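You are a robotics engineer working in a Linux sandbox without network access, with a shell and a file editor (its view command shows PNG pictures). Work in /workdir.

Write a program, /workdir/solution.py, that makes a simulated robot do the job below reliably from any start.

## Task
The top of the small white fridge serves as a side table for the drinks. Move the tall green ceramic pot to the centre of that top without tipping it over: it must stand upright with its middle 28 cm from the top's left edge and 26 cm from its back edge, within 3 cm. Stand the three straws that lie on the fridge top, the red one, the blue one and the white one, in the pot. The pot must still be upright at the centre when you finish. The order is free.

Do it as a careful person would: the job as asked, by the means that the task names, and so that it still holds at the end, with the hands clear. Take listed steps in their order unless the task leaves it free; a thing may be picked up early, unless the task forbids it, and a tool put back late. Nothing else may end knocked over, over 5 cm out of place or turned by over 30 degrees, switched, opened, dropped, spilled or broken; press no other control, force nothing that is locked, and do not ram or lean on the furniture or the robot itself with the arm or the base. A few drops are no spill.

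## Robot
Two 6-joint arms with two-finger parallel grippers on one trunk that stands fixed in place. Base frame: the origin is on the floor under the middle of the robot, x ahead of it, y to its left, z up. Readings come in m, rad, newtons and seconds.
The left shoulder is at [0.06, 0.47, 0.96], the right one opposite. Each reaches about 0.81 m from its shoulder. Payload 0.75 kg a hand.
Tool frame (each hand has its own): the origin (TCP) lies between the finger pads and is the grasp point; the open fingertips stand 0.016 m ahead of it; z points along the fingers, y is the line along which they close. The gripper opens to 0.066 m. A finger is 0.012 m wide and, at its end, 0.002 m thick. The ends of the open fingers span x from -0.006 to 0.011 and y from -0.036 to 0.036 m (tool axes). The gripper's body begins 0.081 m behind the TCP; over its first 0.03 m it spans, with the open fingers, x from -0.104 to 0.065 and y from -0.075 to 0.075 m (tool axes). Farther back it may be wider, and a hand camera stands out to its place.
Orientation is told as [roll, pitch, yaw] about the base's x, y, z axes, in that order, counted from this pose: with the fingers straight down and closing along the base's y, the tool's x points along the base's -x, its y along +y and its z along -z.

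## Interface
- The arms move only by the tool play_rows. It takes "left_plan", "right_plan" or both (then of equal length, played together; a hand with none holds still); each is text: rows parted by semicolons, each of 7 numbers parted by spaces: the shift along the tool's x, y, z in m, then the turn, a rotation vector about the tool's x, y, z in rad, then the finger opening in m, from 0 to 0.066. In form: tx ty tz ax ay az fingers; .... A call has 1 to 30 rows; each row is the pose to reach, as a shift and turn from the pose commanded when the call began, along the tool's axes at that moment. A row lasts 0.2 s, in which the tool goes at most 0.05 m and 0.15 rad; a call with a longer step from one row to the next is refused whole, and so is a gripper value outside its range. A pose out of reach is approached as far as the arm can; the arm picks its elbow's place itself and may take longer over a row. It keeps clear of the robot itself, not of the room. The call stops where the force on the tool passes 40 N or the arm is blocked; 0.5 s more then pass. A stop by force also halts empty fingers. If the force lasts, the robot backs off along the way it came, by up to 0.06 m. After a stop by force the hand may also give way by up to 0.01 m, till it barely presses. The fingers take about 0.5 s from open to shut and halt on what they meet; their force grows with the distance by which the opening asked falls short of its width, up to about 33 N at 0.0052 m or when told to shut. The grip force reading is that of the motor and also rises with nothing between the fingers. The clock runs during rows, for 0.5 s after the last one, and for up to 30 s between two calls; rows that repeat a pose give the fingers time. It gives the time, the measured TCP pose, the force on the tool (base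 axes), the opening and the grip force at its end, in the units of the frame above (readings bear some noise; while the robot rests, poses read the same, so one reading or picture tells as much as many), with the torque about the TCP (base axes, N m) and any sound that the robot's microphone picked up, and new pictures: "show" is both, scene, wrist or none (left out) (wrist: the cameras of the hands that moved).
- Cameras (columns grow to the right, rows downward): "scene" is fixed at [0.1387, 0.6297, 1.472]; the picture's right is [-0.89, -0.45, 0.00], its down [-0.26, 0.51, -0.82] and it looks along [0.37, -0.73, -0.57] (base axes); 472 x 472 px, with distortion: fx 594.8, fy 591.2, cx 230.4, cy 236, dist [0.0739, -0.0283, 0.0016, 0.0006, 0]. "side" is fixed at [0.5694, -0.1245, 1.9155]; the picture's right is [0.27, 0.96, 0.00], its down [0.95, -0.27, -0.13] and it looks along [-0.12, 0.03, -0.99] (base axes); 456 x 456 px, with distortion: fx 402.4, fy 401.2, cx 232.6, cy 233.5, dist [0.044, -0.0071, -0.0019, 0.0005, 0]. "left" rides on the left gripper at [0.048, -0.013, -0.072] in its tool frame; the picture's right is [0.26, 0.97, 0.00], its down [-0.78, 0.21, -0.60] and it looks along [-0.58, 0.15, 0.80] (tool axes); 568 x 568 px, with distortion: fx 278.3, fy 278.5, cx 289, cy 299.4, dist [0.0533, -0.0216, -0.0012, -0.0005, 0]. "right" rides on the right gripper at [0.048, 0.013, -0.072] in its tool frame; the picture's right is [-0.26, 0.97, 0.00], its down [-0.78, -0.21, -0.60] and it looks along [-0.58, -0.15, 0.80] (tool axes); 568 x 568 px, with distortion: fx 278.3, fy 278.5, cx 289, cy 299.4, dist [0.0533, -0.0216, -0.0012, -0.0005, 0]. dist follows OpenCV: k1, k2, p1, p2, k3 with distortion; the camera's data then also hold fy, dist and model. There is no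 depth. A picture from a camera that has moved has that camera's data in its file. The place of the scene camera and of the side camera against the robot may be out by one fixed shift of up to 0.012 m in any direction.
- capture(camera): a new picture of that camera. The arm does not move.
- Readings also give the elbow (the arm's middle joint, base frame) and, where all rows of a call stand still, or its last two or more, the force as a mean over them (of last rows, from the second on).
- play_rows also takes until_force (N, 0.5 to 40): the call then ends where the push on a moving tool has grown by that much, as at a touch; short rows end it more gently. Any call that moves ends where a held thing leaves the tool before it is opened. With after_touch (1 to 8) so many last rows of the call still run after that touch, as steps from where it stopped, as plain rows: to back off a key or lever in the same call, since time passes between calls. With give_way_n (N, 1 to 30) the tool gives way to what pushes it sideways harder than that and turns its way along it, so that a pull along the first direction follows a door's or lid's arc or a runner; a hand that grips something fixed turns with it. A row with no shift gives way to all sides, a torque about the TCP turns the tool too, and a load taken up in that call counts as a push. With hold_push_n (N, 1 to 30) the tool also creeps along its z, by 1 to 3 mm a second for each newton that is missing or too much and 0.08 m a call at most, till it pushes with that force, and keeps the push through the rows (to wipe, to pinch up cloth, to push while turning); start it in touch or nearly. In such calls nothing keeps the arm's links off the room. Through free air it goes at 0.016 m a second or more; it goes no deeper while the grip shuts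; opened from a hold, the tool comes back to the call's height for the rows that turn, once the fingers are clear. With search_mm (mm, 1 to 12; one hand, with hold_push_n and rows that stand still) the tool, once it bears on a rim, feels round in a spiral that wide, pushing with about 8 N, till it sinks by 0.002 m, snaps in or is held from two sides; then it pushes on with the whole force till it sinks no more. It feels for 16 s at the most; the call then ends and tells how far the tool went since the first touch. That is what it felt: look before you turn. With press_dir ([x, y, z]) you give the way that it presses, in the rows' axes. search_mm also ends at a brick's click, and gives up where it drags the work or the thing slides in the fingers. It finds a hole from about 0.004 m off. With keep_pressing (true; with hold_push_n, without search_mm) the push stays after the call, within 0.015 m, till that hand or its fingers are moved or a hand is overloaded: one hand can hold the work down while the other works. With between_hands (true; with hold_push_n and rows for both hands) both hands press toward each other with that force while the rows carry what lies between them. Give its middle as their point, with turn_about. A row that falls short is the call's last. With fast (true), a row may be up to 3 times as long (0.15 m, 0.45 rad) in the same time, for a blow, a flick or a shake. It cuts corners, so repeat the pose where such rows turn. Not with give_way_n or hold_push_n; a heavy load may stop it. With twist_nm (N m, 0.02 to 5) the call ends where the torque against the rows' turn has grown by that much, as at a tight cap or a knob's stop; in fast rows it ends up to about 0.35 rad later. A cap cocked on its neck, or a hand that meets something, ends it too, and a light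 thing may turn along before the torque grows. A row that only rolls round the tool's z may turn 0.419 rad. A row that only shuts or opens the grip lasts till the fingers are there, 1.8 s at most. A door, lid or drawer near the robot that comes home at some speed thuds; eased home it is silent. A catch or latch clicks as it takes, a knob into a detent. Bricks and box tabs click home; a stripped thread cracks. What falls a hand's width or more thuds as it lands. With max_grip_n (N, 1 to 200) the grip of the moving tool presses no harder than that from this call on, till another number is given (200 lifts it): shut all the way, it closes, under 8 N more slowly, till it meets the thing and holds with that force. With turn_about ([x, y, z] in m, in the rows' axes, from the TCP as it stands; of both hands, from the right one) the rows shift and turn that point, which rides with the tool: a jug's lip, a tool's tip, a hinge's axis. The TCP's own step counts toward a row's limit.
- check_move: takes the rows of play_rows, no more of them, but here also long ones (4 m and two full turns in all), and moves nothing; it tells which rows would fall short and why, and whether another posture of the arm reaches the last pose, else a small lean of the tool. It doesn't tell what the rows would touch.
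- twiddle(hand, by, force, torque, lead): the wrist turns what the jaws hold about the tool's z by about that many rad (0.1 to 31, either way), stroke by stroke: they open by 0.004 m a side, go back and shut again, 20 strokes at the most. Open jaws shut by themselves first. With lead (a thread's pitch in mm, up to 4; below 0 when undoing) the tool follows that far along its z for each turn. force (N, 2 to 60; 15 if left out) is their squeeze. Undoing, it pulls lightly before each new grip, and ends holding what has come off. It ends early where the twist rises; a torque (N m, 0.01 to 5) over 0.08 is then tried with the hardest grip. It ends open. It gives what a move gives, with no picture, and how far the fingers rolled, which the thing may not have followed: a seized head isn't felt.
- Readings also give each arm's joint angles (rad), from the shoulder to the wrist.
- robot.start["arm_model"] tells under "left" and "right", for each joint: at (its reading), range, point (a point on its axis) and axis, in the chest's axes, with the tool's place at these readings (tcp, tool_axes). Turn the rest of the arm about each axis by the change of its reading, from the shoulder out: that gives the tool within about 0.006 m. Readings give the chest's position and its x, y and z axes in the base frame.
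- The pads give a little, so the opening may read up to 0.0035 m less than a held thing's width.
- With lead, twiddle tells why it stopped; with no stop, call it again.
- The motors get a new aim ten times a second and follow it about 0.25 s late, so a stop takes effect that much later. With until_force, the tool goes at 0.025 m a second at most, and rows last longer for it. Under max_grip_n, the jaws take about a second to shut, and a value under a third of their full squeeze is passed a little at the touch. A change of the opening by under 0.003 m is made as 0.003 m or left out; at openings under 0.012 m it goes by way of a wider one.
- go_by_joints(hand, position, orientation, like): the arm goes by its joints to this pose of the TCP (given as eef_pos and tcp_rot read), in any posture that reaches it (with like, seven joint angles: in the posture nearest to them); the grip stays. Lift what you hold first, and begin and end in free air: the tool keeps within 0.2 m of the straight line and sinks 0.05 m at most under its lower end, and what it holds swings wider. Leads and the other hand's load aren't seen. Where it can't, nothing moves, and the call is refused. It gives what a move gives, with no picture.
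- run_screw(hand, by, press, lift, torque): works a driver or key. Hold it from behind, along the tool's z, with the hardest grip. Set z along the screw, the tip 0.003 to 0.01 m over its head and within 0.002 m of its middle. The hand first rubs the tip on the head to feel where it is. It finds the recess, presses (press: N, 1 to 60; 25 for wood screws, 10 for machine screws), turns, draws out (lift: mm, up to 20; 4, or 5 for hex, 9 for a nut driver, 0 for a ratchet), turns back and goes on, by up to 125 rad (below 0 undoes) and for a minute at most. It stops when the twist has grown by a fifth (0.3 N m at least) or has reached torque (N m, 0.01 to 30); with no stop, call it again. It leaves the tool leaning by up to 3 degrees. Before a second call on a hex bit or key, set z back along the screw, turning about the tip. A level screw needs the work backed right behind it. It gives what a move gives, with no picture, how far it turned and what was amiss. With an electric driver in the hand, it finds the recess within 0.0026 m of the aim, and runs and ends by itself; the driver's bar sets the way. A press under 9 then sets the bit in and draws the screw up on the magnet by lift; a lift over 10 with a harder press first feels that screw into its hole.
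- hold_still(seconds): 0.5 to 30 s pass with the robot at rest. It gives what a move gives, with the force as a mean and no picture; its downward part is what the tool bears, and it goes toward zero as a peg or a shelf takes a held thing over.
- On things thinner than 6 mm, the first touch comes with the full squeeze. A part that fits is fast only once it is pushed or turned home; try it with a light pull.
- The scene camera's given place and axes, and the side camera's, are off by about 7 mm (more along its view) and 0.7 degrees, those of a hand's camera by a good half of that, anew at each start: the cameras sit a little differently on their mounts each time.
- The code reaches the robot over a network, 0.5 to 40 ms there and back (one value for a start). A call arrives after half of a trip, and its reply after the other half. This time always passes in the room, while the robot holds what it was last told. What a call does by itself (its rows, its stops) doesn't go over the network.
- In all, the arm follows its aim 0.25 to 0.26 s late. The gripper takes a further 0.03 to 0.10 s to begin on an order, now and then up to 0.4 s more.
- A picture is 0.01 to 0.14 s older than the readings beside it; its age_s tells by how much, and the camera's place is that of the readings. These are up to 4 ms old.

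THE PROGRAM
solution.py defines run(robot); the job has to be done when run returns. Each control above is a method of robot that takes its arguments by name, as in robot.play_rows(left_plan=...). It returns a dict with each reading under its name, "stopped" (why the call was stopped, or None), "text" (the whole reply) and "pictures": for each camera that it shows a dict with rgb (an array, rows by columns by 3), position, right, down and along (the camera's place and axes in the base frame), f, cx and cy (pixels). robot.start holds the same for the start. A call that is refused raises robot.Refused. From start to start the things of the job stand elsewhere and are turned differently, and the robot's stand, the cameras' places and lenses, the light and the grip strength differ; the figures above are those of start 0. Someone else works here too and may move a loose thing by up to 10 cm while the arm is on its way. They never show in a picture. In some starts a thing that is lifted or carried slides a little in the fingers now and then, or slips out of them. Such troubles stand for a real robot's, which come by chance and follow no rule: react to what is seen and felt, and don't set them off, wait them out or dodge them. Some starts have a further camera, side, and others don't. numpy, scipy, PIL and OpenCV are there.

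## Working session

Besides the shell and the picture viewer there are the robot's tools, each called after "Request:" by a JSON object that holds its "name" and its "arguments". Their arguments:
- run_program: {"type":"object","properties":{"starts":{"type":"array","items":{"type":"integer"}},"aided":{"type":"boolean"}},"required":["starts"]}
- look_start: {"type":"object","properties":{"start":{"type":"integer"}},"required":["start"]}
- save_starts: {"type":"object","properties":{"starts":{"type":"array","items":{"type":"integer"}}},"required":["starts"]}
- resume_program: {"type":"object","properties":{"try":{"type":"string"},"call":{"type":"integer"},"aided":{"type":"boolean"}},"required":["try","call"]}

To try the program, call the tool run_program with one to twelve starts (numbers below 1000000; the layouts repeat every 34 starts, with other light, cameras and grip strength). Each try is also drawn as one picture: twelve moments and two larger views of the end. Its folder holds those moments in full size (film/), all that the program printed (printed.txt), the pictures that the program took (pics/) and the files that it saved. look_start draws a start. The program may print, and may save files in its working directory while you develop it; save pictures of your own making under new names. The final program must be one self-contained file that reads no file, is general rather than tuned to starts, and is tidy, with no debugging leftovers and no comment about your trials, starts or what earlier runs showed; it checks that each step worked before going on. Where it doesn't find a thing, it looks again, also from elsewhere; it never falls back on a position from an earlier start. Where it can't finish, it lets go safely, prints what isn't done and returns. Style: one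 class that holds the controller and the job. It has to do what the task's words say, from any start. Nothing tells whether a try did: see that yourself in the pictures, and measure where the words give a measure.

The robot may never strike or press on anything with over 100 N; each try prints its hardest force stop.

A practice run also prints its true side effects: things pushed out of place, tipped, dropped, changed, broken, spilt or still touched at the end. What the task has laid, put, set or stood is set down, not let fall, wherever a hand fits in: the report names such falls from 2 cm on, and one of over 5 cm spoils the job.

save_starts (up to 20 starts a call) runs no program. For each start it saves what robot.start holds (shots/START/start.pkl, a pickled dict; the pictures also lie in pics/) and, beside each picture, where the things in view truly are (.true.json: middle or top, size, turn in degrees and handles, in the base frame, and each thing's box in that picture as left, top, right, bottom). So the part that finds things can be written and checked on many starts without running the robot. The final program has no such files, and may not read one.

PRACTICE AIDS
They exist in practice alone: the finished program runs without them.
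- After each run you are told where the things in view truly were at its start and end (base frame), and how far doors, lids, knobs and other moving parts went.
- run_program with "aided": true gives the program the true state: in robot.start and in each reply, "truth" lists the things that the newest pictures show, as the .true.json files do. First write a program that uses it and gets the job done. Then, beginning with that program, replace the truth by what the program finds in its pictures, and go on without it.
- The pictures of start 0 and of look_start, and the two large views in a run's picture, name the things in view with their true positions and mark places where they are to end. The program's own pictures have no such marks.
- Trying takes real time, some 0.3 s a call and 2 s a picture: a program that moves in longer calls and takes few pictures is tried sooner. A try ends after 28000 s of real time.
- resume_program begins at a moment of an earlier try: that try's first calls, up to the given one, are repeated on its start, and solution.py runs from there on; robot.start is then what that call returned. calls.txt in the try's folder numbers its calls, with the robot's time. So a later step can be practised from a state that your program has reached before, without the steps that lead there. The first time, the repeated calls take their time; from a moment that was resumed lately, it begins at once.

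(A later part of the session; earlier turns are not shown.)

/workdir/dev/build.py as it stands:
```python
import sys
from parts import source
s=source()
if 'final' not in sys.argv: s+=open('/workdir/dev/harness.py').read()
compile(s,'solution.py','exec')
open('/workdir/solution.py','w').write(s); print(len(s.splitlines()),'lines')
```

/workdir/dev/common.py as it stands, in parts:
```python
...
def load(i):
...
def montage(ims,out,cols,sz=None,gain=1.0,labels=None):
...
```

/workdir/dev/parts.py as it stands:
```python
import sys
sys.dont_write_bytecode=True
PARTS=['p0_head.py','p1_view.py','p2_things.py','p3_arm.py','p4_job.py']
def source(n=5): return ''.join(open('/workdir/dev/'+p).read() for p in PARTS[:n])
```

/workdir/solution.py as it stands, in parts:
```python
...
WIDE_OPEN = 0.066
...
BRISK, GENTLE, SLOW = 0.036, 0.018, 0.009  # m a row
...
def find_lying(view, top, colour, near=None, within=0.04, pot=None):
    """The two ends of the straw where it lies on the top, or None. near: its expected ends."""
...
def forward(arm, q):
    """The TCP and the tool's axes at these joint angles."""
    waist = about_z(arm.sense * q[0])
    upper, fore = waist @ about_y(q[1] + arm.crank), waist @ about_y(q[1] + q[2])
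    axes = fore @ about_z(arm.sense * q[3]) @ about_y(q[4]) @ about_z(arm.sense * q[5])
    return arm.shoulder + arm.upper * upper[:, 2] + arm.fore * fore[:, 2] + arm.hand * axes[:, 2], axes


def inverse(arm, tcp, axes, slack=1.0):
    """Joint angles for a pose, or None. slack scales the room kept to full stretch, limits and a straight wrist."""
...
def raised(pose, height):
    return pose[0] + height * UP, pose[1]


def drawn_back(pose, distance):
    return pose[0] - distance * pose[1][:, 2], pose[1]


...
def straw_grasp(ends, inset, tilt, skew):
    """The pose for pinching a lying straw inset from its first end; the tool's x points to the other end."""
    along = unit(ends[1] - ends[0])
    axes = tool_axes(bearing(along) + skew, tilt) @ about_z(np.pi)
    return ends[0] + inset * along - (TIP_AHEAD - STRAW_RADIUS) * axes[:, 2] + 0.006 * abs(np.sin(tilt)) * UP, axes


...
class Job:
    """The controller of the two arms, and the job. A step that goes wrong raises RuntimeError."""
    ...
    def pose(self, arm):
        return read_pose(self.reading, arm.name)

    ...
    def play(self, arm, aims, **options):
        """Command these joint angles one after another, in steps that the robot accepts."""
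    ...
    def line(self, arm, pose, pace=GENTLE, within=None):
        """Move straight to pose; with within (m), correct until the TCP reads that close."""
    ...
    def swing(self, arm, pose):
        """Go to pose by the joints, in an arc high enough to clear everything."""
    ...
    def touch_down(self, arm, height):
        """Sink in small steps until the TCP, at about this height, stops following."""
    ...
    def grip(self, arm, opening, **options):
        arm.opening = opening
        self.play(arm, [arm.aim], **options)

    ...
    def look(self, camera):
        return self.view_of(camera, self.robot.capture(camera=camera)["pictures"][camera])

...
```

```bash
cd /workdir/runs/005_start2; head -75 printed.txt | cut -c1-200; python3 -B -c "
import pickle
D=pickle.load(open('log.pkl','rb'))
for e in D['log']:
    if e[0]=='call' and 'max_grip_n' in e[3]: print(e[1],e[3],e[4]['text'][:900],'\n')
"
```

```text
  #0 register () -> [-0.1,0.4,-0.0] (1.7s)
  #0 register () -> [-0.8,-0.3,3.5] (0.3s)
  #0 register () -> None (0.1s)
  #0 register () -> [-0.3,-0.1,0.2] (0.2s)
  #1 swing l n=1 p=[0.2966,0.5786,1.1479] err=[-3.4 -1.4  2.9] 0.6deg F=[11.5, 6.1, 8.4] g=0.0661
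  #2 swing r n=1 p=[0.4677,-0.2455,1.1801] err=[3.9 1.9 0.7] 0.5deg F=[-20.8, -9.8, -16.4] g=0.0661
  #3 register () -> [-1.2,0.2,3.2] (0.2s)
  #3 find_rim () -> [0.5369,-0.0018,0.9501] (0.2s)
  #4 register () -> [-0.3,-0.1,0.2] (0.2s)
  #4 find_rim () -> [0.5381,-0.0016,0.9503] (0.2s)
  #4 find_pot pot [0.5375,-0.0017,0.95] top [0.6007,-0.0608,0.855,-0.0016]
#4 t=6 move_pot ()
  #5 swing r n=1 p=[0.4757,-0.0249,1.0362] err=[ 2.1 -1.8  6.6] 0.9deg F=[1.8, 2.0, 5.8] g=0.0449
  #6 find_rim () -> [0.5374,-0.0032,0.9508] (0.0s)
  #8 line r n=2 p=[0.4995,-0.001,0.9812] err=[ 0.8 -1.2 -0.7] 0.5deg F=[-18.4, -19.8, -5.7] g=0.0449
  #9 find_rim () -> [0.5351,-0.0049,0.9485] (0.0s)
  #11 line r n=2 p=[0.5131,0.0178,0.9451] err=[-0.1  2.9 -2. ] 0.5deg F=[13.3, 15.4, 1.8] g=0.0449
  #12 grip r n=1 p=[0.5143,0.0175,0.945] F=[8.2, 9.4, 0.9] g=0.0046/27.9 arg=(0.0000)
  #13 line r n=1 p=[0.5143,0.0174,0.9662] err=[ 0.  -0.1  3.2] 0.4deg F=[-11.4, -11.7, -9.6] g=0.0046
  #16 line r n=3 p=[0.5809,-0.0396,0.961] err=[ 0.4 -0.5 -2. ] 0.4deg F=[5.1, 5.0, -7.5] g=0.0046
  #17 line r n=1 p=[0.5808,-0.04,0.9574] err=[ 0.3 -0.9  2.4] 0.1deg F=[23.2, 19.6, 1.1] g=0.0046
  #22 touch_down r n=5 p=[0.5805,-0.0402,0.9458] F=[25.9, 21.6, 4.6] g=0.0046/27.9 arg=(0.9450)
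  #23 grip r n=1 p=[0.5805,-0.0402,0.9461] F=[5.5, 6.5, -2.3] g=0.0406/0.0 arg=(0.0400)
  #24 line r n=1 p=[0.5448,-0.0669,1.0172] err=[-2.6 -1.1 -5. ] 0.4deg F=[15.2, 11.8, -1.0] g=0.0406
  #25 swing r n=1 p=[0.4618,-0.25,1.1826] err=[-2.  -2.6  3.2] 0.4deg F=[-1.9, -0.1, -10.1] g=0.0661
  #26 register () -> [-1.2,0.2,3.2] (0.3s)
  #26 find_rim () -> [0.5995,-0.0603,0.95] (0.2s)
  #27 register () -> [-0.3,-0.1,0.2] (0.2s)
  #27 find_rim () -> [0.6,-0.0591,0.9503] (0.2s)
  #27 find_pot pot [0.5997,-0.0597,0.95] top [0.6007,-0.0608,0.855,-0.0016]
#27 t=31 stand_straw (white)
#27 t=31 find_straw (white)
  #28 register () -> [-1.3,0.2,3.1] (0.2s)
  #28 find_lying (white) -> [[0.4952,-0.2838,0.858],[0.6922,-0.2838,0.858]] (2.5s)
#28 t=31 pick_straw (right,white,[[0.4952,-0.2838,0.858],[0.6922,-0.2838,0.858]],(0.0400,0.1745,0.0000))
  #30 swing r n=2 p=[0.5206,-0.28,0.9788] err=[5.1 3.8 8.4] 2.5deg F=[1.9, 1.7, 5.0] g=0.0661
  #31 find_lying (white) -> [[0.4952,-0.2806,0.858],[0.6919,-0.2909,0.858]] (0.1s)
  #32 line r n=1 p=[0.533,-0.2817,0.9071] err=[0.1 0.9 0.2] 0.4deg F=[-2.8, 0.1, 4.3] g=0.0449
  #33 find_lying (white) -> [[0.4956,-0.2821,0.858],[0.6923,-0.2924,0.858]] (0.1s)
  #34 line r n=1 p=[0.5345,-0.2835,0.8855] err=[1.2 0.6 1.6] 0.3deg F=[4.6, 2.7, 5.8] g=0.0299
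  #42 touch_down r n=8 p=[0.5334,-0.2846,0.8667] F=[5.0, 4.2, 17.3] g=0.0296/0.0 arg=(0.8719)
  #43 grip r n=1 p=[0.5332,-0.276,0.8665] F=[1.1, 5.9, 11.0] g=0.0026/10.9 arg=(0.0000)
  #44 line r n=1 p=[0.52,-0.2799,0.9641] err=[-0.1 -3.2 -1.2] 0.4deg F=[0.1, -0.8, -8.7] g=0.0026
  #46 swing r n=2 p=[0.5918,-0.0703,1.1377] err=[-0.5  0.9  2.9] 0.3deg F=[-12.7, -8.4, -1.6] g=0.0026
  #47 line r n=1 p=[0.5926,-0.071,1.1351] err=[0.3 0.2 0.3] 0.4deg F=[-16.0, -7.0, -2.2] g=0.0026
  #49 swing l n=2 p=[0.565,0.1328,1.0974] err=[ 5.2 -0.5 -6.7] 1.4deg F=[-18.1, 8.2, -4.5] g=0.0661
  #50 register () -> [0.6,1.0,1.0] (0.2s)
  #50 find_rim () -> [0.6034,-0.056,0.9517] (0.0s)
  #50 find_upright (white) -> ([0.599,-0.0598,1.1123],[0.6003,-0.0593,0.9753],[0.6003,-0.0593,0.9743]) (0.0s)
  #51 swing l n=1 p=[0.4149,-0.0001,1.0835] err=[  2.3  -2.3 -20.6] 2.3deg F=[7.6, -17.9, 2.5] g=0.0661
  #52 register () -> [-1.4,-0.3,-0.5] (0.3s)
  #52 find_rim () -> [0.6014,-0.0565,0.9534] (0.0s)
  #52 find_upright (white) -> ([0.6006,-0.0566,1.1123],[0.5991,-0.0605,0.9753],[0.599,-0.0605,0.9743]) (0.0s)
  #52 sight white prior ([0.5999,-0.0595,1.1123],[0.5993,-0.0595,0.9753]) -> ([[0.598,-0.056,1.1123],[0.6007,-0.0609,0.9753]],([0.6007,-0.061,0.9735],[0.6007,-0.0609,0.9736]))
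  #53 line r n=1 p=[0.5954,-0.0766,1.1338] err=[ 0.6 -1.1 -2.5] 0.4deg F=[3.8, 3.9, 5.4] g=0.0026
  #57 line r n=3 p=[0.6003,-0.0657,1.0852] err=[0.  1.3 2.2] 0.6deg F=[-17.9, -9.1, -1.2] g=0.0026
  #59 line r n=1 p=[0.6072,-0.0576,1.0307] err=[1.4 0.9 1.1] 0.4deg F=[-15.5, -10.0, 2.2] g=0.0026
  #61 grip r n=1 p=[0.6075,-0.0574,1.0306] F=[-8.0, -5.0, 0.7] g=0.0296/0.0 arg=(0.0300)
  #62 line r n=1 p=[0.5689,-0.1212,1.0764] err=[ 2.1 -0.1 -0.5] 0.4deg F=[20.4, 9.4, -0.8] g=0.0296
  #63 swing l n=1 p=[0.5571,0.1298,1.1043] err=[-2.7 -3.5  0.2] 0.5deg F=[-15.0, 4.1, -3.4] g=0.0661
  #64 register () -> [0.7,1.1,1.0] (0.3s)
  #64 find_rim () -> [0.6025,-0.0561,0.952] (0.0s)
  #64 find_upright (white) -> ([0.6256,-0.052,0.95],[0.6696,-0.0388,1.035],[0.6608,-0.0414,1.018]) (0.0s)
  #65 swing l n=1 p=[0.4124,0.0007,1.1032] err=[-0.2 -1.5 -0.9] 0.4deg F=[5.2, -10.5, -1.6] g=0.0661
  #66 register () -> [-1.4,-0.2,-0.4] (0.3s)
  #66 find_rim () -> [0.6022,-0.0568,0.9537] (0.0s)
  #66 find_upright (white) -> ([0.6052,-0.0374,0.95],[0.6161,0.0073,1.035],[0.6164,0.0084,1.037]) (0.1s)
  #66 sight white prior ([0.5997,-0.0597,0.95],[0.5997,-0.0597,1.035]) -> ([[0.6136,-0.0365,0.95],[0.6327,0.009,1.0349]],([0.6326,0.0088,1.0345],[0.6324,0.0082,1.0334]))
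#66 t=96 stand_straw (red)
#66 t=96 find_straw (red)
  #68 swing l n=2 p=[0.2959,0.5736,1.1561] err=[-4.1 -6.4 11.1] 3.0deg F=[11.5, 3.9, 9.0] g=0.0661
  #69 swing r n=1 p=[0.4614,-0.242,1.1831] err=[-2.4  5.4  3.7] 1.9deg F=[11.0, 5.2, 3.7] g=0.0655
  #70 register () -> [-1.3,0.1,3.2] (0.3s)
  #70 find_lying (red) -> [[0.4742,-0.1473,0.858],[0.6712,-0.1473,0.858]] (2.1s)
#70 t=108 pick_straw (right,red,[[0.4742,-0.1473,0.858],[0.6712,-0.1473,0.858]],(0.0400,0.1745,0.0000))
12 {'right_plan': '0.00000 0.00000 0.00000 0.00000 0.00000 0.00000 0.00000', 'max_grip_n': 200} t: 16.0
left_eef_pos: [0.2951, 0.5768, 1.1484]
left_tcp_rot: [0.003, -0.005, 0.402]
left_force: [5.8, 4.0, 1.8]
left_mean force: [6.0, 3.48, 2.38]
left_moment: [0.01, -0.2, -0.02]
left_grip_width: 0.0661
left_grasp_force: 0.1
left_joint angles: [-0.424, -0.297, 0.0, 1.585, -0.003, 1.85, -0.024]
left_elbow: [0.0319, 0.4569, 1.264]
right_eef_pos: [0.5143, 0.0175, 0.945]
right_tcp_rot: [0.007, -0.633, 0.77]
right_force: [8.2, 9.4, 0.9]
right_mean force: [17.76, 19.7, 3.58]
right_moment: [0.16, -0.04, 0.0]
right_grip_width: 0.0046
right_grasp_force: 27.9
right_joint angles: [0.829, 0.759, 0.0, 0.913, -0.037, 0.838, 0.072]
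right_elbow: [0.2291, -0.286, 1.137]
right joints allow a turn about the tool's z of: [2.967, -3.142]
chest position: [-0.0001, -0.0, 0.9599]
chest axes: [[1.0, 0.0, 0.0], [0.0, 1.0, 0.0], [0.0, 0.0, 1.0]] 

43 {'right_plan': '0.00000 0.00000 0.00000 0.00000 0.00000 0.00000 0.00000', 'max_grip_n': 12} t: 53.5
left_eef_pos: [0.2933, 0.5761, 1.1491]
left_tcp_rot: [0.005, -0.008, 0.402]
left_force: [2.7, 0.8, 0.6]
left_mean force: [2.26, 1.35, 0.59]
left_moment: [-0.02, -0.06, -0.04]
left_grip_width: 0.0661
left_grasp_force: 0.1
left_joint angles: [-0.422, -0.304, 0.0, 1.588, -0.005, 1.85, -0.024]
left_elbow: [0.03, 0.4561, 1.2641]
right_eef_pos: [0.5332, -0.276, 0.8665]
right_tcp_rot: [-0.021, 0.188, 3.082]
right_force: [1.1, 5.9, 11.0]
right_mean force: [0.51, 4.58, 11.96]
right_moment: [-0.17, 0.26, -0.01]
right_grip_width: 0.0026
right_grasp_force: 10.9
right_joint angles: [0.415, 0.532, 0.0, 1.47, -0.082, 0.963, -2.628]
right_elbow: [0.2458, -0.3881, 1.1879]
right joints allow a turn about the tool's z of: [5.585, -0.349]
chest position: [-0.0003, 0.0002, 0.9599]
chest axes: [[1.0, 0.0, 0.0002], [0.0, 1.0, -0.0002], [-0.0002, 0.0002, 1.0]] 

85 {'right_plan': '0.00000 0.00000 0.00000 0.00000 0.00000 0.00000 0.00000', 'max_grip_n': 12} t: 129.1
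left_eef_pos: [0.2936, 0.5729, 1.156]
left_tcp_rot: [-0.021, -0.049, 0.398]
left_force: [3.9, 1.6, 1.8]
left_mean force: [4.57, 1.72, 1.71]
left_moment: [0.05, 0.0, 0.06]
left_grip_width: 0.0661
left_grasp_force: 0.0
left_joint angles: [-0.433, -0.326, 0.0, 1.585, 0.023, 1.836, -0.03]
left_elbow: [0.0238, 0.4529, 1.2629]
right_eef_pos: [0.5129, -0.1376, 0.8662]
right_tcp_rot: [-0.021, 0.189, 3.086]
right_force: [4.3, 7.7, 9.9]
right_mean force: [0.39, 3.87, 9.18]
right_moment: [-0.15, 0.1, -0.02]
right_grip_width: 0.0023
right_grasp_force: 11.4
right_joint angles: [0.672, 0.719, 0.0, 1.134, -0.12, 1.134, -2.374]
right_elbow: [0.25, -0.319, 1.1459]
right joints allow a turn about the tool's z of: [5.411, -0.698]
chest position: [-0.0002, 0.0001, 0.9599]
chest axes: [[1.0, 0.0, 0.0002], [0.0, 1.0, -0.0001], [-0.0002, 0.0001, 1.0]] 

130 {'right_plan': '0.00000 0.00000 0.00000 0.00000 0.00000 0.00000 0.00000', 'max_grip_n': 12} t: 206.8
left_eef_pos: [0.2936, 0.5722, 1.156]
left_tcp_rot: [-0.019, -0.045, 0.393]
left_force: [3.6, 1.3, 1.5]
left_mean force: [4.28, 1.39, 1.37]
left_moment: [0.06, -0.03, 0.04]
left_grip_width: 0.0661
left_grasp_force: 0.0
left_joint angles: [-0.429, -0.325, 0.0, 1.583, 0.021, 1.84, -0.031]
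left_elbow: [0.0239, 0.4541, 1.263]
right_eef_pos: [0.5116, -0.2056, 0.8666]
right_tcp_rot: [-0.024, 0.194, 3.093]
right_force: [5.6, 9.1, 11.8]
right_mean force: [3.17, 6.07, 11.54]
right_moment: [-0.02, 0.41, -0.09]
right_grip_width: 0.0041
right_grasp_force: 12.2
right_joint angles: [0.564, 0.572, 0.0, 1.4, -0.108, 0.998, -2.48]
right_elbow: [0.2398, -0.356, 1.1801]
right joints allow a turn about the tool's z of: [5.411, -0.524]
chest position: [-0.0003, 0.0002, 0.9599]
chest axes: [[1.0, 0.0, 0.0002], [0.0, 1.0, -0.0002], [-0.0002, 0.0002, 1.0]] 
```

View /workdir/runs/005_start2/film.png

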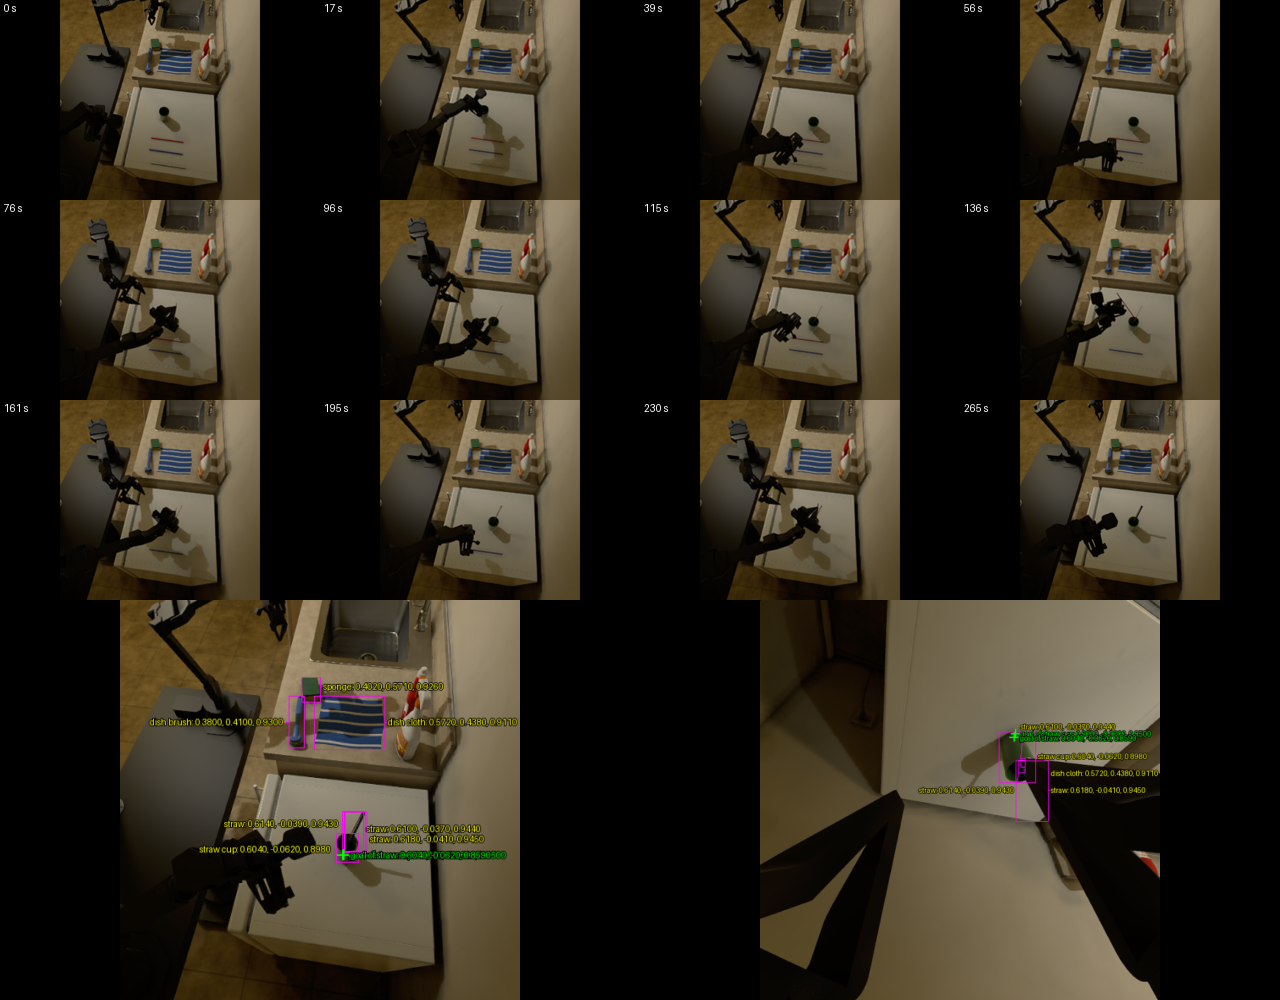

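```bash
cd /workdir/runs/005_start2; python3 -B -c "
import pickle,numpy as np
D=pickle.load(open('log.pkl','rb'))
for e in D['log']:
    if e[0]=='call' and (34<=e[1]<=44 or 76<=e[1]<=86 or 17<=e[1]<=23) and 'right_eef_pos' in e[4]: r=e[4]; print(e[1],r['t'],r['right_eef_pos'],r['right_tcp_rot'],r['right_force'],r['right_joint angles'])
print([e[4]['truth'] for e in D['log'] if e[0]=='call' and e[1]==52][0])
"
cd /workdir/dev; cat > exp1.py <<'EOF'

_forces=iter([3,5,8])
def _pick(self, arm, colour, ends, style):
    arm.opening = WIDE_OPEN
    self.swing(arm, drawn_back(straw_grasp(ends, *style), 0.10))
    for distance in (0.035, 0.012):
        ends = find_lying(self.look(arm.name), self.top, colour, ends, 0.04 if distance > 0.02 else 0.02, self.pot)
        grasp = straw_grasp(ends, *style)
        arm.opening = 0.045 if distance > 0.02 else 0.024
        self.line(arm, raised(grasp, distance), within=0.003)
    self.touch_down(arm, grasp[0][2])
    z0=self.pose(arm)[0][2]; g=(np.r_[grasp[0][:2],z0],grasp[1])
    self.line(arm, raised(g,.014)); self.line(arm, raised(g,.007),SLOW)
    for k in range(8):
        d=self.pose(arm)[0][2]-z0; print('   over',round(d*1e3,1),self.pose(arm)[0],self.reading['right_force'])
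        if d<.0013: break
        self.play(arm,[inverse(arm,*raised(forward(arm,arm.aim),-min(.003,d-.0008)),slack=0)])
    f=next(_forces)
    self.grip(arm, 0.0, max_grip_n=f); print('FORCE',f,self.reading['t'])
    self.grip(arm, 0.0); print(self.reading['t'])
    tcp, axes = self.pose(arm)
    held = (ends - [0, 0, grasp[0][2] - tcp[2]] - tcp) @ axes
    arm.load, arm.held = "straw", held * [1, 0, 1]
    self.line(arm, drawn_back(raised(self.pose(arm), 0.03), 0.07))
Job.pick_straw=_pick
EOF
python3 -B build.py; cat exp1.py >> ../solution.py
```

```text
17 21.6 [0.5808, -0.04, 0.9574] [0.007, -0.632, 0.641] [23.2, 19.6, 1.1] [0.698, 0.806, 0.0, 0.785, -0.033, 0.92, 0.066]
18 22.3 [0.5809, -0.0395, 0.955] [0.011, -0.635, 0.639] [24.7, 22.3, 1.8] [0.698, 0.806, 0.0, 0.796, -0.031, 0.908, 0.066]
19 23.0 [0.5811, -0.0393, 0.9525] [0.01, -0.637, 0.639] [22.7, 20.0, 1.5] [0.698, 0.806, 0.0, 0.805, -0.031, 0.897, 0.066]
20 23.7 [0.5802, -0.0402, 0.9472] [0.008, -0.632, 0.641] [25.9, 21.6, 1.5] [0.698, 0.806, 0.0, 0.82, -0.031, 0.885, 0.066]
21 24.5 [0.5804, -0.0402, 0.9457] [0.01, -0.635, 0.641] [27.6, 23.0, 3.1] [0.698, 0.803, 0.0, 0.831, -0.031, 0.874, 0.066]
22 25.2 [0.5805, -0.0402, 0.9458] [0.011, -0.64, 0.64] [25.9, 21.6, 4.6] [0.698, 0.799, 0.0, 0.84, -0.031, 0.864, 0.066]
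23 26.1 [0.5805, -0.0402, 0.9461] [0.011, -0.64, 0.64] [5.5, 6.5, -2.3] [0.698, 0.798, 0.0, 0.841, -0.031, 0.862, 0.066]
34 45.1 [0.5345, -0.2835, 0.8855] [-0.002, 0.174, 3.084] [4.6, 2.7, 5.8] [0.405, 0.513, 0.0, 1.433, -0.089, 1.038, -2.642]
35 45.8 [0.5349, -0.2838, 0.8822] [0.0, 0.176, 3.082] [4.6, 1.5, 6.5] [0.405, 0.518, 0.0, 1.436, -0.093, 1.03, -2.637]
36 46.5 [0.5344, -0.284, 0.8792] [0.0, 0.176, 3.082] [4.5, 1.6, 6.4] [0.405, 0.52, 0.0, 1.443, -0.093, 1.021, -2.635]
37 47.2 [0.5347, -0.2839, 0.8761] [0.0, 0.176, 3.082] [3.9, 1.9, 6.8] [0.405, 0.525, 0.0, 1.445, -0.093, 1.014, -2.635]
38 47.9 [0.5337, -0.2843, 0.8729] [0.0, 0.176, 3.082] [4.2, 2.7, 6.4] [0.405, 0.527, 0.0, 1.456, -0.094, 1.004, -2.634]
39 48.7 [0.5338, -0.2843, 0.8699] [0.0, 0.176, 3.084] [4.5, 2.1, 6.1] [0.405, 0.531, 0.0, 1.459, -0.094, 0.995, -2.634]
40 49.4 [0.5332, -0.2848, 0.867] [0.0, 0.176, 3.084] [6.1, 3.6, 9.2] [0.403, 0.532, 0.0, 1.468, -0.094, 0.984, -2.634]
41 50.1 [0.5332, -0.2848, 0.8669] [0.0, 0.176, 3.084] [-2.7, -0.5, 11.1] [0.403, 0.532, 0.0, 1.468, -0.094, 0.984, -2.634]
42 50.8 [0.5334, -0.2846, 0.8667] [-0.002, 0.178, 3.084] [5.0, 4.2, 17.3] [0.403, 0.532, 0.0, 1.47, -0.094, 0.981, -2.634]
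43 53.5 [0.5332, -0.276, 0.8665] [-0.021, 0.188, 3.082] [1.1, 5.9, 11.0] [0.415, 0.532, 0.0, 1.47, -0.082, 0.963, -2.628]
44 55.9 [0.52, -0.2799, 0.9641] [-0.019, 0.185, 3.077] [0.1, -0.8, -8.7] [0.421, 0.386, 0.0, 1.368, -0.073, 1.215, -2.641]
76 120.7 [0.5114, -0.144, 0.8856] [-0.003, 0.178, 3.084] [1.3, 2.0, 5.2] [0.667, 0.693, 0.0, 1.114, -0.124, 1.199, -2.382]
77 121.4 [0.5119, -0.1445, 0.8831] [0.0, 0.178, 3.086] [2.5, 2.7, 6.4] [0.667, 0.698, 0.0, 1.114, -0.126, 1.197, -2.382]
78 122.2 [0.5124, -0.1441, 0.88] [-0.002, 0.178, 3.086] [4.1, 4.1, 6.3] [0.667, 0.702, 0.0, 1.117, -0.126, 1.189, -2.382]
79 122.9 [0.5116, -0.145, 0.8745] [0.004, 0.173, 3.087] [-4.8, -3.6, 3.3] [0.665, 0.71, 0.0, 1.122, -0.126, 1.183, -2.382]
80 123.6 [0.5125, -0.1446, 0.8725] [0.0, 0.178, 3.088] [2.1, 1.6, 6.1] [0.665, 0.71, 0.0, 1.127, -0.127, 1.171, -2.382]
81 124.3 [0.5128, -0.1443, 0.8694] [-0.002, 0.18, 3.089] [4.2, 4.0, 6.1] [0.665, 0.716, 0.0, 1.131, -0.127, 1.161, -2.382]
82 125.0 [0.5131, -0.1441, 0.8668] [-0.002, 0.18, 3.089] [4.5, 4.2, 5.2] [0.665, 0.719, 0.0, 1.133, -0.127, 1.155, -2.382]
83 125.7 [0.5134, -0.1438, 0.8664] [-0.003, 0.182, 3.089] [10.4, 9.1, 15.0] [0.665, 0.719, 0.0, 1.134, -0.127, 1.152, -2.381]
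84 126.5 [0.5134, -0.1437, 0.8663] [-0.003, 0.182, 3.089] [9.1, 8.5, 16.0] [0.665, 0.719, 0.0, 1.134, -0.127, 1.15, -2.381]
85 129.1 [0.5129, -0.1376, 0.8662] [-0.021, 0.189, 3.086] [4.3, 7.7, 9.9] [0.672, 0.719, 0.0, 1.134, -0.12, 1.134, -2.374]
86 131.4 [0.4992, -0.1378, 0.9569] [-0.011, 0.18, 3.089] [-1.2, -1.2, -9.0] [0.689, 0.62, 0.0, 1.005, -0.115, 1.377, -2.388]
[{'name': 'straw cup', 'centre': [0.604, -0.062, 0.898], 'size': [0.064, 0.062, 0.095], 'yaw': -90.0, 'tilt': 0, 'foot_top_z': [0.85, 0.945]}, {'name': 'fridge top', 'top': [0.6, -0.06, 0.85], 'size': [0.53, 0.5], 'yaw': -90.0}, {'name': 'straw', 'centre': [0.578, -0.15, 0.853], 'size': [0.006, 0.006, 0.197], 'yaw': -90.0, 'tilt': 90, 'foot_top_z': [0.85, 0.856]}, {'name': 'straw cup', 'top': [0.604, -0.062, 0.859], 'size': [0.038, 0.038], 'yaw': -90.0}, {'name': 'straw', 'centre': [0.578, -0.22, 0.853], 'size': [0.006, 0.006, 0.197], 'yaw': -90.0, 'tilt': 90, 'foot_top_z': [0.85, 0.856]}, {'name': 'straw', 'centre': [0.603, -0.06, 1.068], 'size': [0.006, 0.006, 0.197], 'yaw': 179.0, 'tilt': 177, 'foot_top_z': [0.969, 1.167]}, {'name': 'dish brush', 'centre': [0.38, 0.41, 0.93], 'size': [0.25, 0.05, 0.039], 'yaw': -85.0, 'tilt': 0, 'foot_top_z': [0.91, 0.949], 'handles': [[0.374, 0.475, 0.923]]}]
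988 lines
```

Request:
{"name": "run_program", "arguments": {"starts": [2]}}

```text
start 2: the program ran to its end; ended at 281 s after 188 calls; force stops 0; side effects: long straw broken; picture: runs/006_start2/film.png
truly, at the start (base frame, m): straw cup middle [0.541, -0.004, 0.898], turned -81.0 degrees; fridge top top [0.6, -0.06, 0.85], turned -90.0 degrees; straw middle [0.578, -0.15, 0.853], turned -90.0 degrees; straw cup top [0.541, -0.004, 0.859], turned -81.0 degrees; straw middle [0.578, -0.22, 0.853], turned -90.0 degrees; straw middle [0.598, -0.29, 0.853], turned -90.0 degrees; sponge middle [0.402, 0.571, 0.926]; dish brush middle [0.38, 0.41, 0.93], turned -85.0 degrees; dish cloth middle [0.572, 0.438, 0.911], its own corners [[0.445, 0.556, 0.913], [0.452, 0.319, 0.911], [0.692, 0.325, 0.911], [0.684, 0.562, 0.911]], 100% lying open
truly, at the end (base frame, m): straw cup middle [0.608, -0.061, 0.898], turned -90.0 degrees; fridge top top [0.6, -0.06, 0.85], turned -90.0 degrees; straw middle [0.615, -0.037, 0.946], turned 159.0 degrees; straw cup top [0.608, -0.061, 0.859], turned -90.0 degrees; straw middle [0.622, -0.04, 0.946], turned 149.0 degrees; straw middle [0.619, -0.038, 0.943], turned 164.0 degrees; sponge middle [0.402, 0.571, 0.926]; dish brush middle [0.38, 0.41, 0.93], turned -85.0 degrees; dish cloth middle [0.572, 0.438, 0.911], its own corners [[0.445, 0.556, 0.913], [0.452, 0.319, 0.911], [0.692, 0.325, 0.911], [0.684, 0.562, 0.911]], 100% lying open
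truly, parts that move: spray bottle trigger turns from 0 (shut) to 20 (open) degrees: -0 at the start, -0 to -0 on the way, -0 at the end
deg F=[-18.6, 7.0, -5.9] g=0.0661
  #167 register () -> [0.6,1.1,1.0] (0.3s)
  #167 find_rim () -> [0.6064,-0.0549,0.9519] (0.0s)
  #167 find_upright (blue) -> ([0.6147,-0.0638,1.1091],[0.6208,-0.0623,0.9721],[0.6209,-0.0623,0.9691]) (0.0s)
  #168 swing l n=1 p=[0.4175,0.001,1.0786] err=[  0.8  -2.4 -25.5] 3.4deg F=[6.6, -9.8, -1.5] g=0.0661
  #169 register () -> [-1.4,-0.4,-0.4] (0.3s)
  #169 find_rim () -> [0.6056,-0.0558,0.9531] (0.0s)
  #169 find_upright (blue) -> ([0.6152,-0.0583,1.1091],[0.6151,-0.0569,0.9721],[0.6151,-0.0569,0.9751]) (0.0s)
  #169 sight blue prior ([0.6137,-0.0641,1.1091],[0.6131,-0.0646,0.9721]) -> ([[0.6128,-0.0577,1.1091],[0.6194,-0.0579,0.9721]],([0.6194,-0.0579,0.9711],[0.6193,-0.0579,0.9735]))
  #170 line r n=1 p=[0.6091,-0.0851,1.1322] err=[ 0.8 -2.3  0.1] 0.3deg F=[-16.0, -6.4, -2.0] g=0.0041
  #174 line r n=3 p=[0.6137,-0.0756,1.0805] err=[ 0.1 -1.   1.6] 0.3deg F=[-20.6, -9.2, -1.7] g=0.0041
  #176 line r n=1 p=[0.6188,-0.0663,1.0263] err=[-0.2  0.1  0.5] 0.4deg F=[-19.5, -11.9, -0.3] g=0.0041
  #178 grip r n=1 p=[0.619,-0.0662,1.0265] F=[-19.5, -9.8, 0.2] g=0.0302/0.1 arg=(0.0300)
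  #179 line r n=1 p=[0.5812,-0.1275,1.0804] err=[1.5 0.7 2.1] 0.2deg F=[20.1, 11.0, 1.1] g=0.0302
  #180 swing l n=1 p=[0.5642,0.1338,1.1039] err=[ 0.3 -0.7 -0.2] 0.3deg F=[-6.0, 1.4, 1.6] g=0.0661
  #181 register () -> [0.7,1.2,1.0] (0.3s)
  #181 find_rim () -> [0.6065,-0.0559,0.9515] (0.0s)
  #181 find_upright (blue) -> ([0.6327,-0.0502,0.95],[0.674,-0.0384,1.035],[0.6677,-0.0402,1.022]) (0.0s)
  #182 swing l n=1 p=[0.4153,0.001,1.1069] err=[-1.4 -2.4  2.8] 0.8deg F=[10.1, -20.3, 3.3] g=0.0661
  #183 register () -> [-1.4,-0.2,-0.4] (0.3s)
  #183 find_rim () -> [0.6058,-0.0556,0.9537] (0.0s)
  #183 find_upright (blue) -> ([0.608,-0.041,0.95],[0.6179,-0.0001,1.035],[0.6186,0.0027,1.041]) (0.0s)
  #183 sight blue prior ([0.6038,-0.0585,0.95],[0.6038,-0.0585,1.035]) -> ([[0.6248,-0.0396,0.95],[0.6443,0.0019,1.0349]],([0.6444,0.0019,1.035],[0.6444,0.002,1.0352]))
  #185 swing l n=2 p=[0.2946,0.5741,1.1552] err=[-5.4 -5.9 10.2] 2.7deg F=[10.9, 3.9, 5.6] g=0.0661
  #186 swing r n=1 p=[0.4632,-0.2488,1.1872] err=[-0.6 -1.4  7.8] 1.6deg F=[-2.6, -0.8, -11.2] g=0.0661
  #187 register () -> [-1.3,0.1,3.2] (0.2s)
  #187 find_rim () -> [0.6034,-0.0592,0.9499] (0.1s)
  #188 register () -> [-0.3,-0.1,0.2] (0.1s)
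  #188 find_rim () -> [0.6039,-0.0582,0.9504] (0.1s)
  #188 find_pot pot [0.6037,-0.0587,0.95] top [0.6007,-0.0608,0.855,-0.0016]
calls 188 t 280.2
```

```bash
cd /workdir/runs/006_start2; grep -E "over|FORCE|grip|touch_down|sight" printed.txt | cut -c1-200; python3 -B -c "
import pickle
D=pickle.load(open('log.pkl','rb'))
for e in D['log']:
    if e[0]=='call' and e[3].get('max_grip_n',200)<100: print(e[1],e[3],[l for l in e[4]['text'].split('\n') if not l.startswith(('left_','right_','chest'))],'\n')
"
```

```text
  #11 grip r n=1 p=[0.515,0.0182,0.949] F=[-0.9, -0.8, 3.2] g=0.0041/28.3 arg=(0.0000)
  #22 touch_down r n=6 p=[0.5826,-0.0383,0.9493] F=[23.0, 19.9, 9.1] g=0.0041/28.0 arg=(0.9490)
  #23 grip r n=1 p=[0.5825,-0.0387,0.9487] F=[17.7, 15.2, 3.4] g=0.04/0.0 arg=(0.0400)
  #42 touch_down r n=7 p=[0.5342,-0.2866,0.8667] F=[3.8, 2.6, 14.1] g=0.0238/0.1 arg=(0.8719)
   over 7.8 [ 0.5316 -0.2836  0.8745] [-1.0, -1.0, 4.1]
   over 4.0 [ 0.5313 -0.2838  0.8707] [2.3, 1.3, 5.9]
   over 1.5 [ 0.5314 -0.2838  0.8682] [4.1, 1.5, 7.2]
   over 0.3 [ 0.5316 -0.2836  0.867 ] [3.8, 1.7, 7.9]
  #48 grip r n=1 p=[0.5316,-0.2796,0.8667] F=[2.7, 4.2, 6.0] g=0.0017/16.2 arg=(0.0000)
FORCE 3 56.1
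  #49 grip r n=1 p=[0.5315,-0.2796,0.8667] F=[2.7, 3.2, 6.3] g=0.0017/15.8 arg=(0.0000)
  #58 sight white prior ([0.6038,-0.0576,1.1081],[0.6019,-0.0571,0.9712]) -> ([[0.6015,-0.053,1.1082],[0.6032,-0.0543,0.9711]],([0.6033,-0.0544,0.9611],[0.6032,-0.0543,0.9709]))
  #69 grip r n=1 p=[0.6098,-0.056,1.0337] F=[-15.0, -6.6, -0.3] g=0.0296/0.1 arg=(0.0300)
  #74 sight white prior ([0.6038,-0.0585,0.95],[0.6038,-0.0585,1.035]) -> ([[0.6188,-0.0352,0.95],[0.6373,0.0109,1.0349]],([0.637,0.0103,1.0337],[0.6365,0.009,1.0314]))
  #92 touch_down r n=8 p=[0.5137,-0.1438,0.8665] F=[-4.8, -3.4, 13.9] g=0.0246/0.1 arg=(0.8719)
   over 13.7 [ 0.5135 -0.1425  0.8802] [17.8, 13.9, -2.1]
   over 11.5 [ 0.5137 -0.143   0.878 ] [23.2, 18.1, -1.2]
   over 8.8 [ 0.5133 -0.1432  0.8753] [22.9, 17.4, -1.6]
   over 6.2 [ 0.5127 -0.1437  0.8727] [22.0, 17.1, -0.9]
   over 3.2 [ 0.5118 -0.1442  0.8697] [21.5, 17.0, -1.5]
   over 2.5 [ 0.5123 -0.1441  0.869 ] [20.0, 16.3, -1.1]
   over 2.6 [ 0.5128 -0.1438  0.8691] [17.4, 13.5, 0.4]
   over 2.7 [ 0.5133 -0.1434  0.8692] [16.9, 13.9, -0.4]
  #103 grip r n=1 p=[0.5132,-0.144,0.8685] F=[4.2, 2.3, -0.3] g=0.0041/4.2 arg=(0.0000)
FORCE 5 140.6
  #104 grip r n=1 p=[0.5133,-0.144,0.8686] F=[3.2, 2.9, 0.0] g=0.0041/5.1 arg=(0.0000)
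  #113 sight red prior ([0.5925,-0.0522,1.1102],[0.5921,-0.0513,0.9732]) -> ([[0.5909,-0.0458,1.1103],[0.5956,-0.0489,0.9732]],([0.5964,-0.0494,0.9516],[0.5957,-0.0489,0.972]))
  #124 grip r n=1 p=[0.5996,-0.0519,1.0348] F=[4.4, 1.9, 5.1] g=0.0302/0.0 arg=(0.0300)
  #129 sight red prior ([0.6038,-0.0585,0.95],[0.6038,-0.0585,1.035]) -> ([[0.6133,-0.0359,0.95],[0.6319,0.0064,1.0349]],([0.6327,0.0082,1.0386],[0.6322,0.0071,1.0364]))
  #147 touch_down r n=7 p=[0.5121,-0.2151,0.8666] F=[-4.7, -3.0, 13.2] g=0.0238/0.0 arg=(0.8719)
   over 10.5 [ 0.5128 -0.2128  0.8771] [19.8, 13.1, -1.5]
   over 9.1 [ 0.5127 -0.2125  0.8757] [18.5, 11.8, -0.6]
   over 8.1 [ 0.5132 -0.2122  0.8747] [15.0, 8.9, -0.2]
   over 5.9 [ 0.5124 -0.2126  0.8725] [16.3, 10.4, -0.3]
   over 6.0 [ 0.5132 -0.2121  0.8726] [13.9, 8.4, 0.8]
   over 4.7 [ 0.5137 -0.212   0.8713] [12.2, 8.2, 1.4]
   over 4.5 [ 0.5141 -0.2118  0.8711] [11.3, 7.6, 2.6]
   over 3.1 [ 0.5136 -0.212   0.8697] [10.6, 6.2, 2.0]
  #158 grip r n=1 p=[0.5137,-0.212,0.8673] F=[4.4, 2.3, 0.9] g=0.0041/5.3 arg=(0.0000)
FORCE 8 224.8
  #159 grip r n=1 p=[0.5136,-0.2121,0.8672] F=[3.2, 2.4, 1.5] g=0.0041/5.0 arg=(0.0000)
  #169 sight blue prior ([0.6137,-0.0641,1.1091],[0.6131,-0.0646,0.9721]) -> ([[0.6128,-0.0577,1.1091],[0.6194,-0.0579,0.9721]],([0.6194,-0.0579,0.9711],[0.6193,-0.0579,0.9735]))
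  #178 grip r n=1 p=[0.619,-0.0662,1.0265] F=[-19.5, -9.8, 0.2] g=0.0302/0.1 arg=(0.0300)
  #183 sight blue prior ([0.6038,-0.0585,0.95],[0.6038,-0.0585,1.035]) -> ([[0.6248,-0.0396,0.95],[0.6443,0.0019,1.0349]],([0.6444,0.0019,1.035],[0.6444,0.002,1.0352]))
48 {'right_plan': '0.00000 0.00000 0.00000 0.00000 0.00000 0.00000 0.00000', 'max_grip_n': 3} ['t: 56.1', "right joints allow a turn about the tool's z of: [5.585, -0.349]"] 

103 {'right_plan': '0.00000 0.00000 0.00000 0.00000 0.00000 0.00000 0.00000', 'max_grip_n': 5} ['t: 140.6', "right joints allow a turn about the tool's z of: [5.411, -0.698]"] 

158 {'right_plan': '0.00000 0.00000 0.00000 0.00000 0.00000 0.00000 0.00000', 'max_grip_n': 8} ['t: 224.8', "right joints allow a turn about the tool's z of: [5.411, -0.524]"] 
```

```bash
cd /workdir; cat > solution.py <<'EOF'
def run(robot):
    print(list(robot.start.keys()))
    def g(*ws,**k):
        r=robot.play_rows(right_plan=';'.join('0 0 0 0 0 0 %.5f'%w for w in ws),**k)
        print(ws,k,r['t'],r['right_grip_width'],r['right_grasp_force'],r['right_eef_pos'],r['stopped'])
    for w in (.016,.012,.009,.006): g(w)
    g(.012); g(.005); g(.005)
    g(.012); g(.0045); g(.0045)
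    g(.012); g(.004); g(.004)
    g(.012); g(.0035); g(.0035)
    g(.012); g(.003); g(.003)
EOF
```

```text
(no output)
```

Request:
{"name": "resume_program", "arguments": {"try": "006_start2", "call": 47}}

```text
start 2: the program ran to its end; ended at 70 s after 19 calls; force stops 0; side effects: long straw broken; long straw is still touched; picture: runs/007_start2/film.png
truly, at the start (base frame, m): straw cup middle [0.541, -0.004, 0.898], turned -81.0 degrees; fridge top top [0.6, -0.06, 0.85], turned -90.0 degrees; straw middle [0.578, -0.15, 0.853], turned -90.0 degrees; straw cup top [0.541, -0.004, 0.859], turned -81.0 degrees; straw middle [0.578, -0.22, 0.853], turned -90.0 degrees; straw middle [0.598, -0.29, 0.853], turned -90.0 degrees; sponge middle [0.402, 0.571, 0.926]; dish brush middle [0.38, 0.41, 0.93], turned -85.0 degrees; dish cloth middle [0.572, 0.438, 0.911], its own corners [[0.445, 0.556, 0.913], [0.452, 0.319, 0.911], [0.692, 0.325, 0.911], [0.684, 0.562, 0.911]], 100% lying open
truly, at the end (base frame, m): straw cup middle [0.608, -0.061, 0.898], turned -90.0 degrees; fridge top top [0.6, -0.06, 0.85], turned -90.0 degrees; straw middle [0.578, -0.15, 0.853], turned -90.0 degrees; straw cup top [0.608, -0.061, 0.859], turned -90.0 degrees; straw middle [0.578, -0.22, 0.853], turned -90.0 degrees; straw middle [0.599, -0.285, 0.852], turned -90.0 degrees; sponge middle [0.402, 0.571, 0.926]; dish brush middle [0.38, 0.41, 0.93], turned -85.0 degrees; dish cloth middle [0.572, 0.438, 0.911], its own corners [[0.445, 0.556, 0.913], [0.452, 0.319, 0.911], [0.692, 0.325, 0.911], [0.684, 0.562, 0.911]], 100% lying open
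['stopped', 'text', 't', 'left_eef_pos', 'left_tcp_rot', 'left_force', 'left_moment', 'left_grip_width', 'left_grasp_force', 'left_joint angles', 'left_elbow', 'right_eef_pos', 'right_tcp_rot', 'right_force', 'right_moment', 'right_grip_width', 'right_grasp_force', 'right_joint angles', 'right_elbow', "right joints allow a turn about the tool's z of", 'chest position', 'chest axes', 'pictures', 'arm_model']
(0.016,) {} 54.7 0.0159 0.1 [0.5317, -0.283, 0.8669] None
(0.012,) {} 56.0 0.0125 0.5 [0.5315, -0.2813, 0.8668] None
(0.009,) {} 56.7 0.0093 1.5 [0.5314, -0.2807, 0.8667] None
(0.006,) {} 57.6 0.0064 1.2 [0.5315, -0.2812, 0.8667] None
(0.012,) {} 58.3 0.0125 0.1 [0.5317, -0.2832, 0.8667] None
(0.005,) {} 59.2 0.0055 1.1 [0.5316, -0.2818, 0.8666] None
(0.005,) {} 59.9 0.0052 1.2 [0.5316, -0.2818, 0.8666] None
(0.012,) {} 60.9 0.0119 0.1 [0.5319, -0.2838, 0.8667] None
(0.0045,) {} 61.8 0.0052 3.4 [0.5316, -0.2825, 0.8668] None
(0.0045,) {} 62.5 0.0052 2.6 [0.5316, -0.2824, 0.8668] None
(0.012,) {} 63.2 0.0116 0.0 [0.5319, -0.2843, 0.8668] None
(0.004,) {} 64.1 0.0046 3.5 [0.5316, -0.2827, 0.8667] None
(0.004,) {} 64.8 0.0046 3.9 [0.5316, -0.2827, 0.8667] None
(0.012,) {} 65.8 0.0113 0.1 [0.5317, -0.2848, 0.8666] None
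(0.0035,) {} 66.7 0.0043 4.4 [0.5317, -0.2837, 0.8666] None
(0.0035,) {} 67.4 0.0043 4.5 [0.5317, -0.2837, 0.8665] None
(0.012,) {} 68.3 0.0119 0.0 [0.5319, -0.2856, 0.8666] None
(0.003,) {} 69.7 0.0032 1.2 [0.5316, -0.2833, 0.8668] stopped in row 1 (right hand): the held thing left the tool; the commanded pose is now the measured one
(0.003,) {} 70.4 0.0032 1.6 [0.5316, -0.2833, 0.8668] None
```

```bash
cd /workdir/dev; cat > pics.py <<'EOF'
import sys,pickle
from common import *
run=sys.argv[1]; ns=[int(a) for a in sys.argv[2].split(',')]
D=pickle.load(open(f'/workdir/runs/{run}/log.pkl','rb'))
ims=[];lab=[]
for e in D['log']:
    if e[0]=='call' and e[1] in ns:
        for c,p in e[4].get('pictures',{}).items():
            im=p['rgb'].astype(float); im=255*(im/max(np.percentile(im,99.5),1))**0.7
            ims.append(np.clip(im,0,255).astype(np.uint8)); lab.append(f'{e[1]} {c}')
cols=int(sys.argv[3]) if len(sys.argv)>3 else 3
montage(ims,'o.png',min(cols,len(ims)),int(sys.argv[4]) if len(sys.argv)>4 else 480,labels=lab)
EOF
python3 -B pics.py 005_start2 28,33,50,52,60,157 3 500; ls ../runs/007_start2 ../runs/007_start2/film
```

```text
../runs/007_start2:
calls.txt
film
film.png
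printed.txt
solution.py

../runs/007_start2/film:
00_0s.png
01_6s.png
02_11s.png
03_17s.png
04_22s.png
05_28s.png
06_44s.png
07_49s.png
08_55s.png
09_60s.png
10_66s.png
11_70s.png
```

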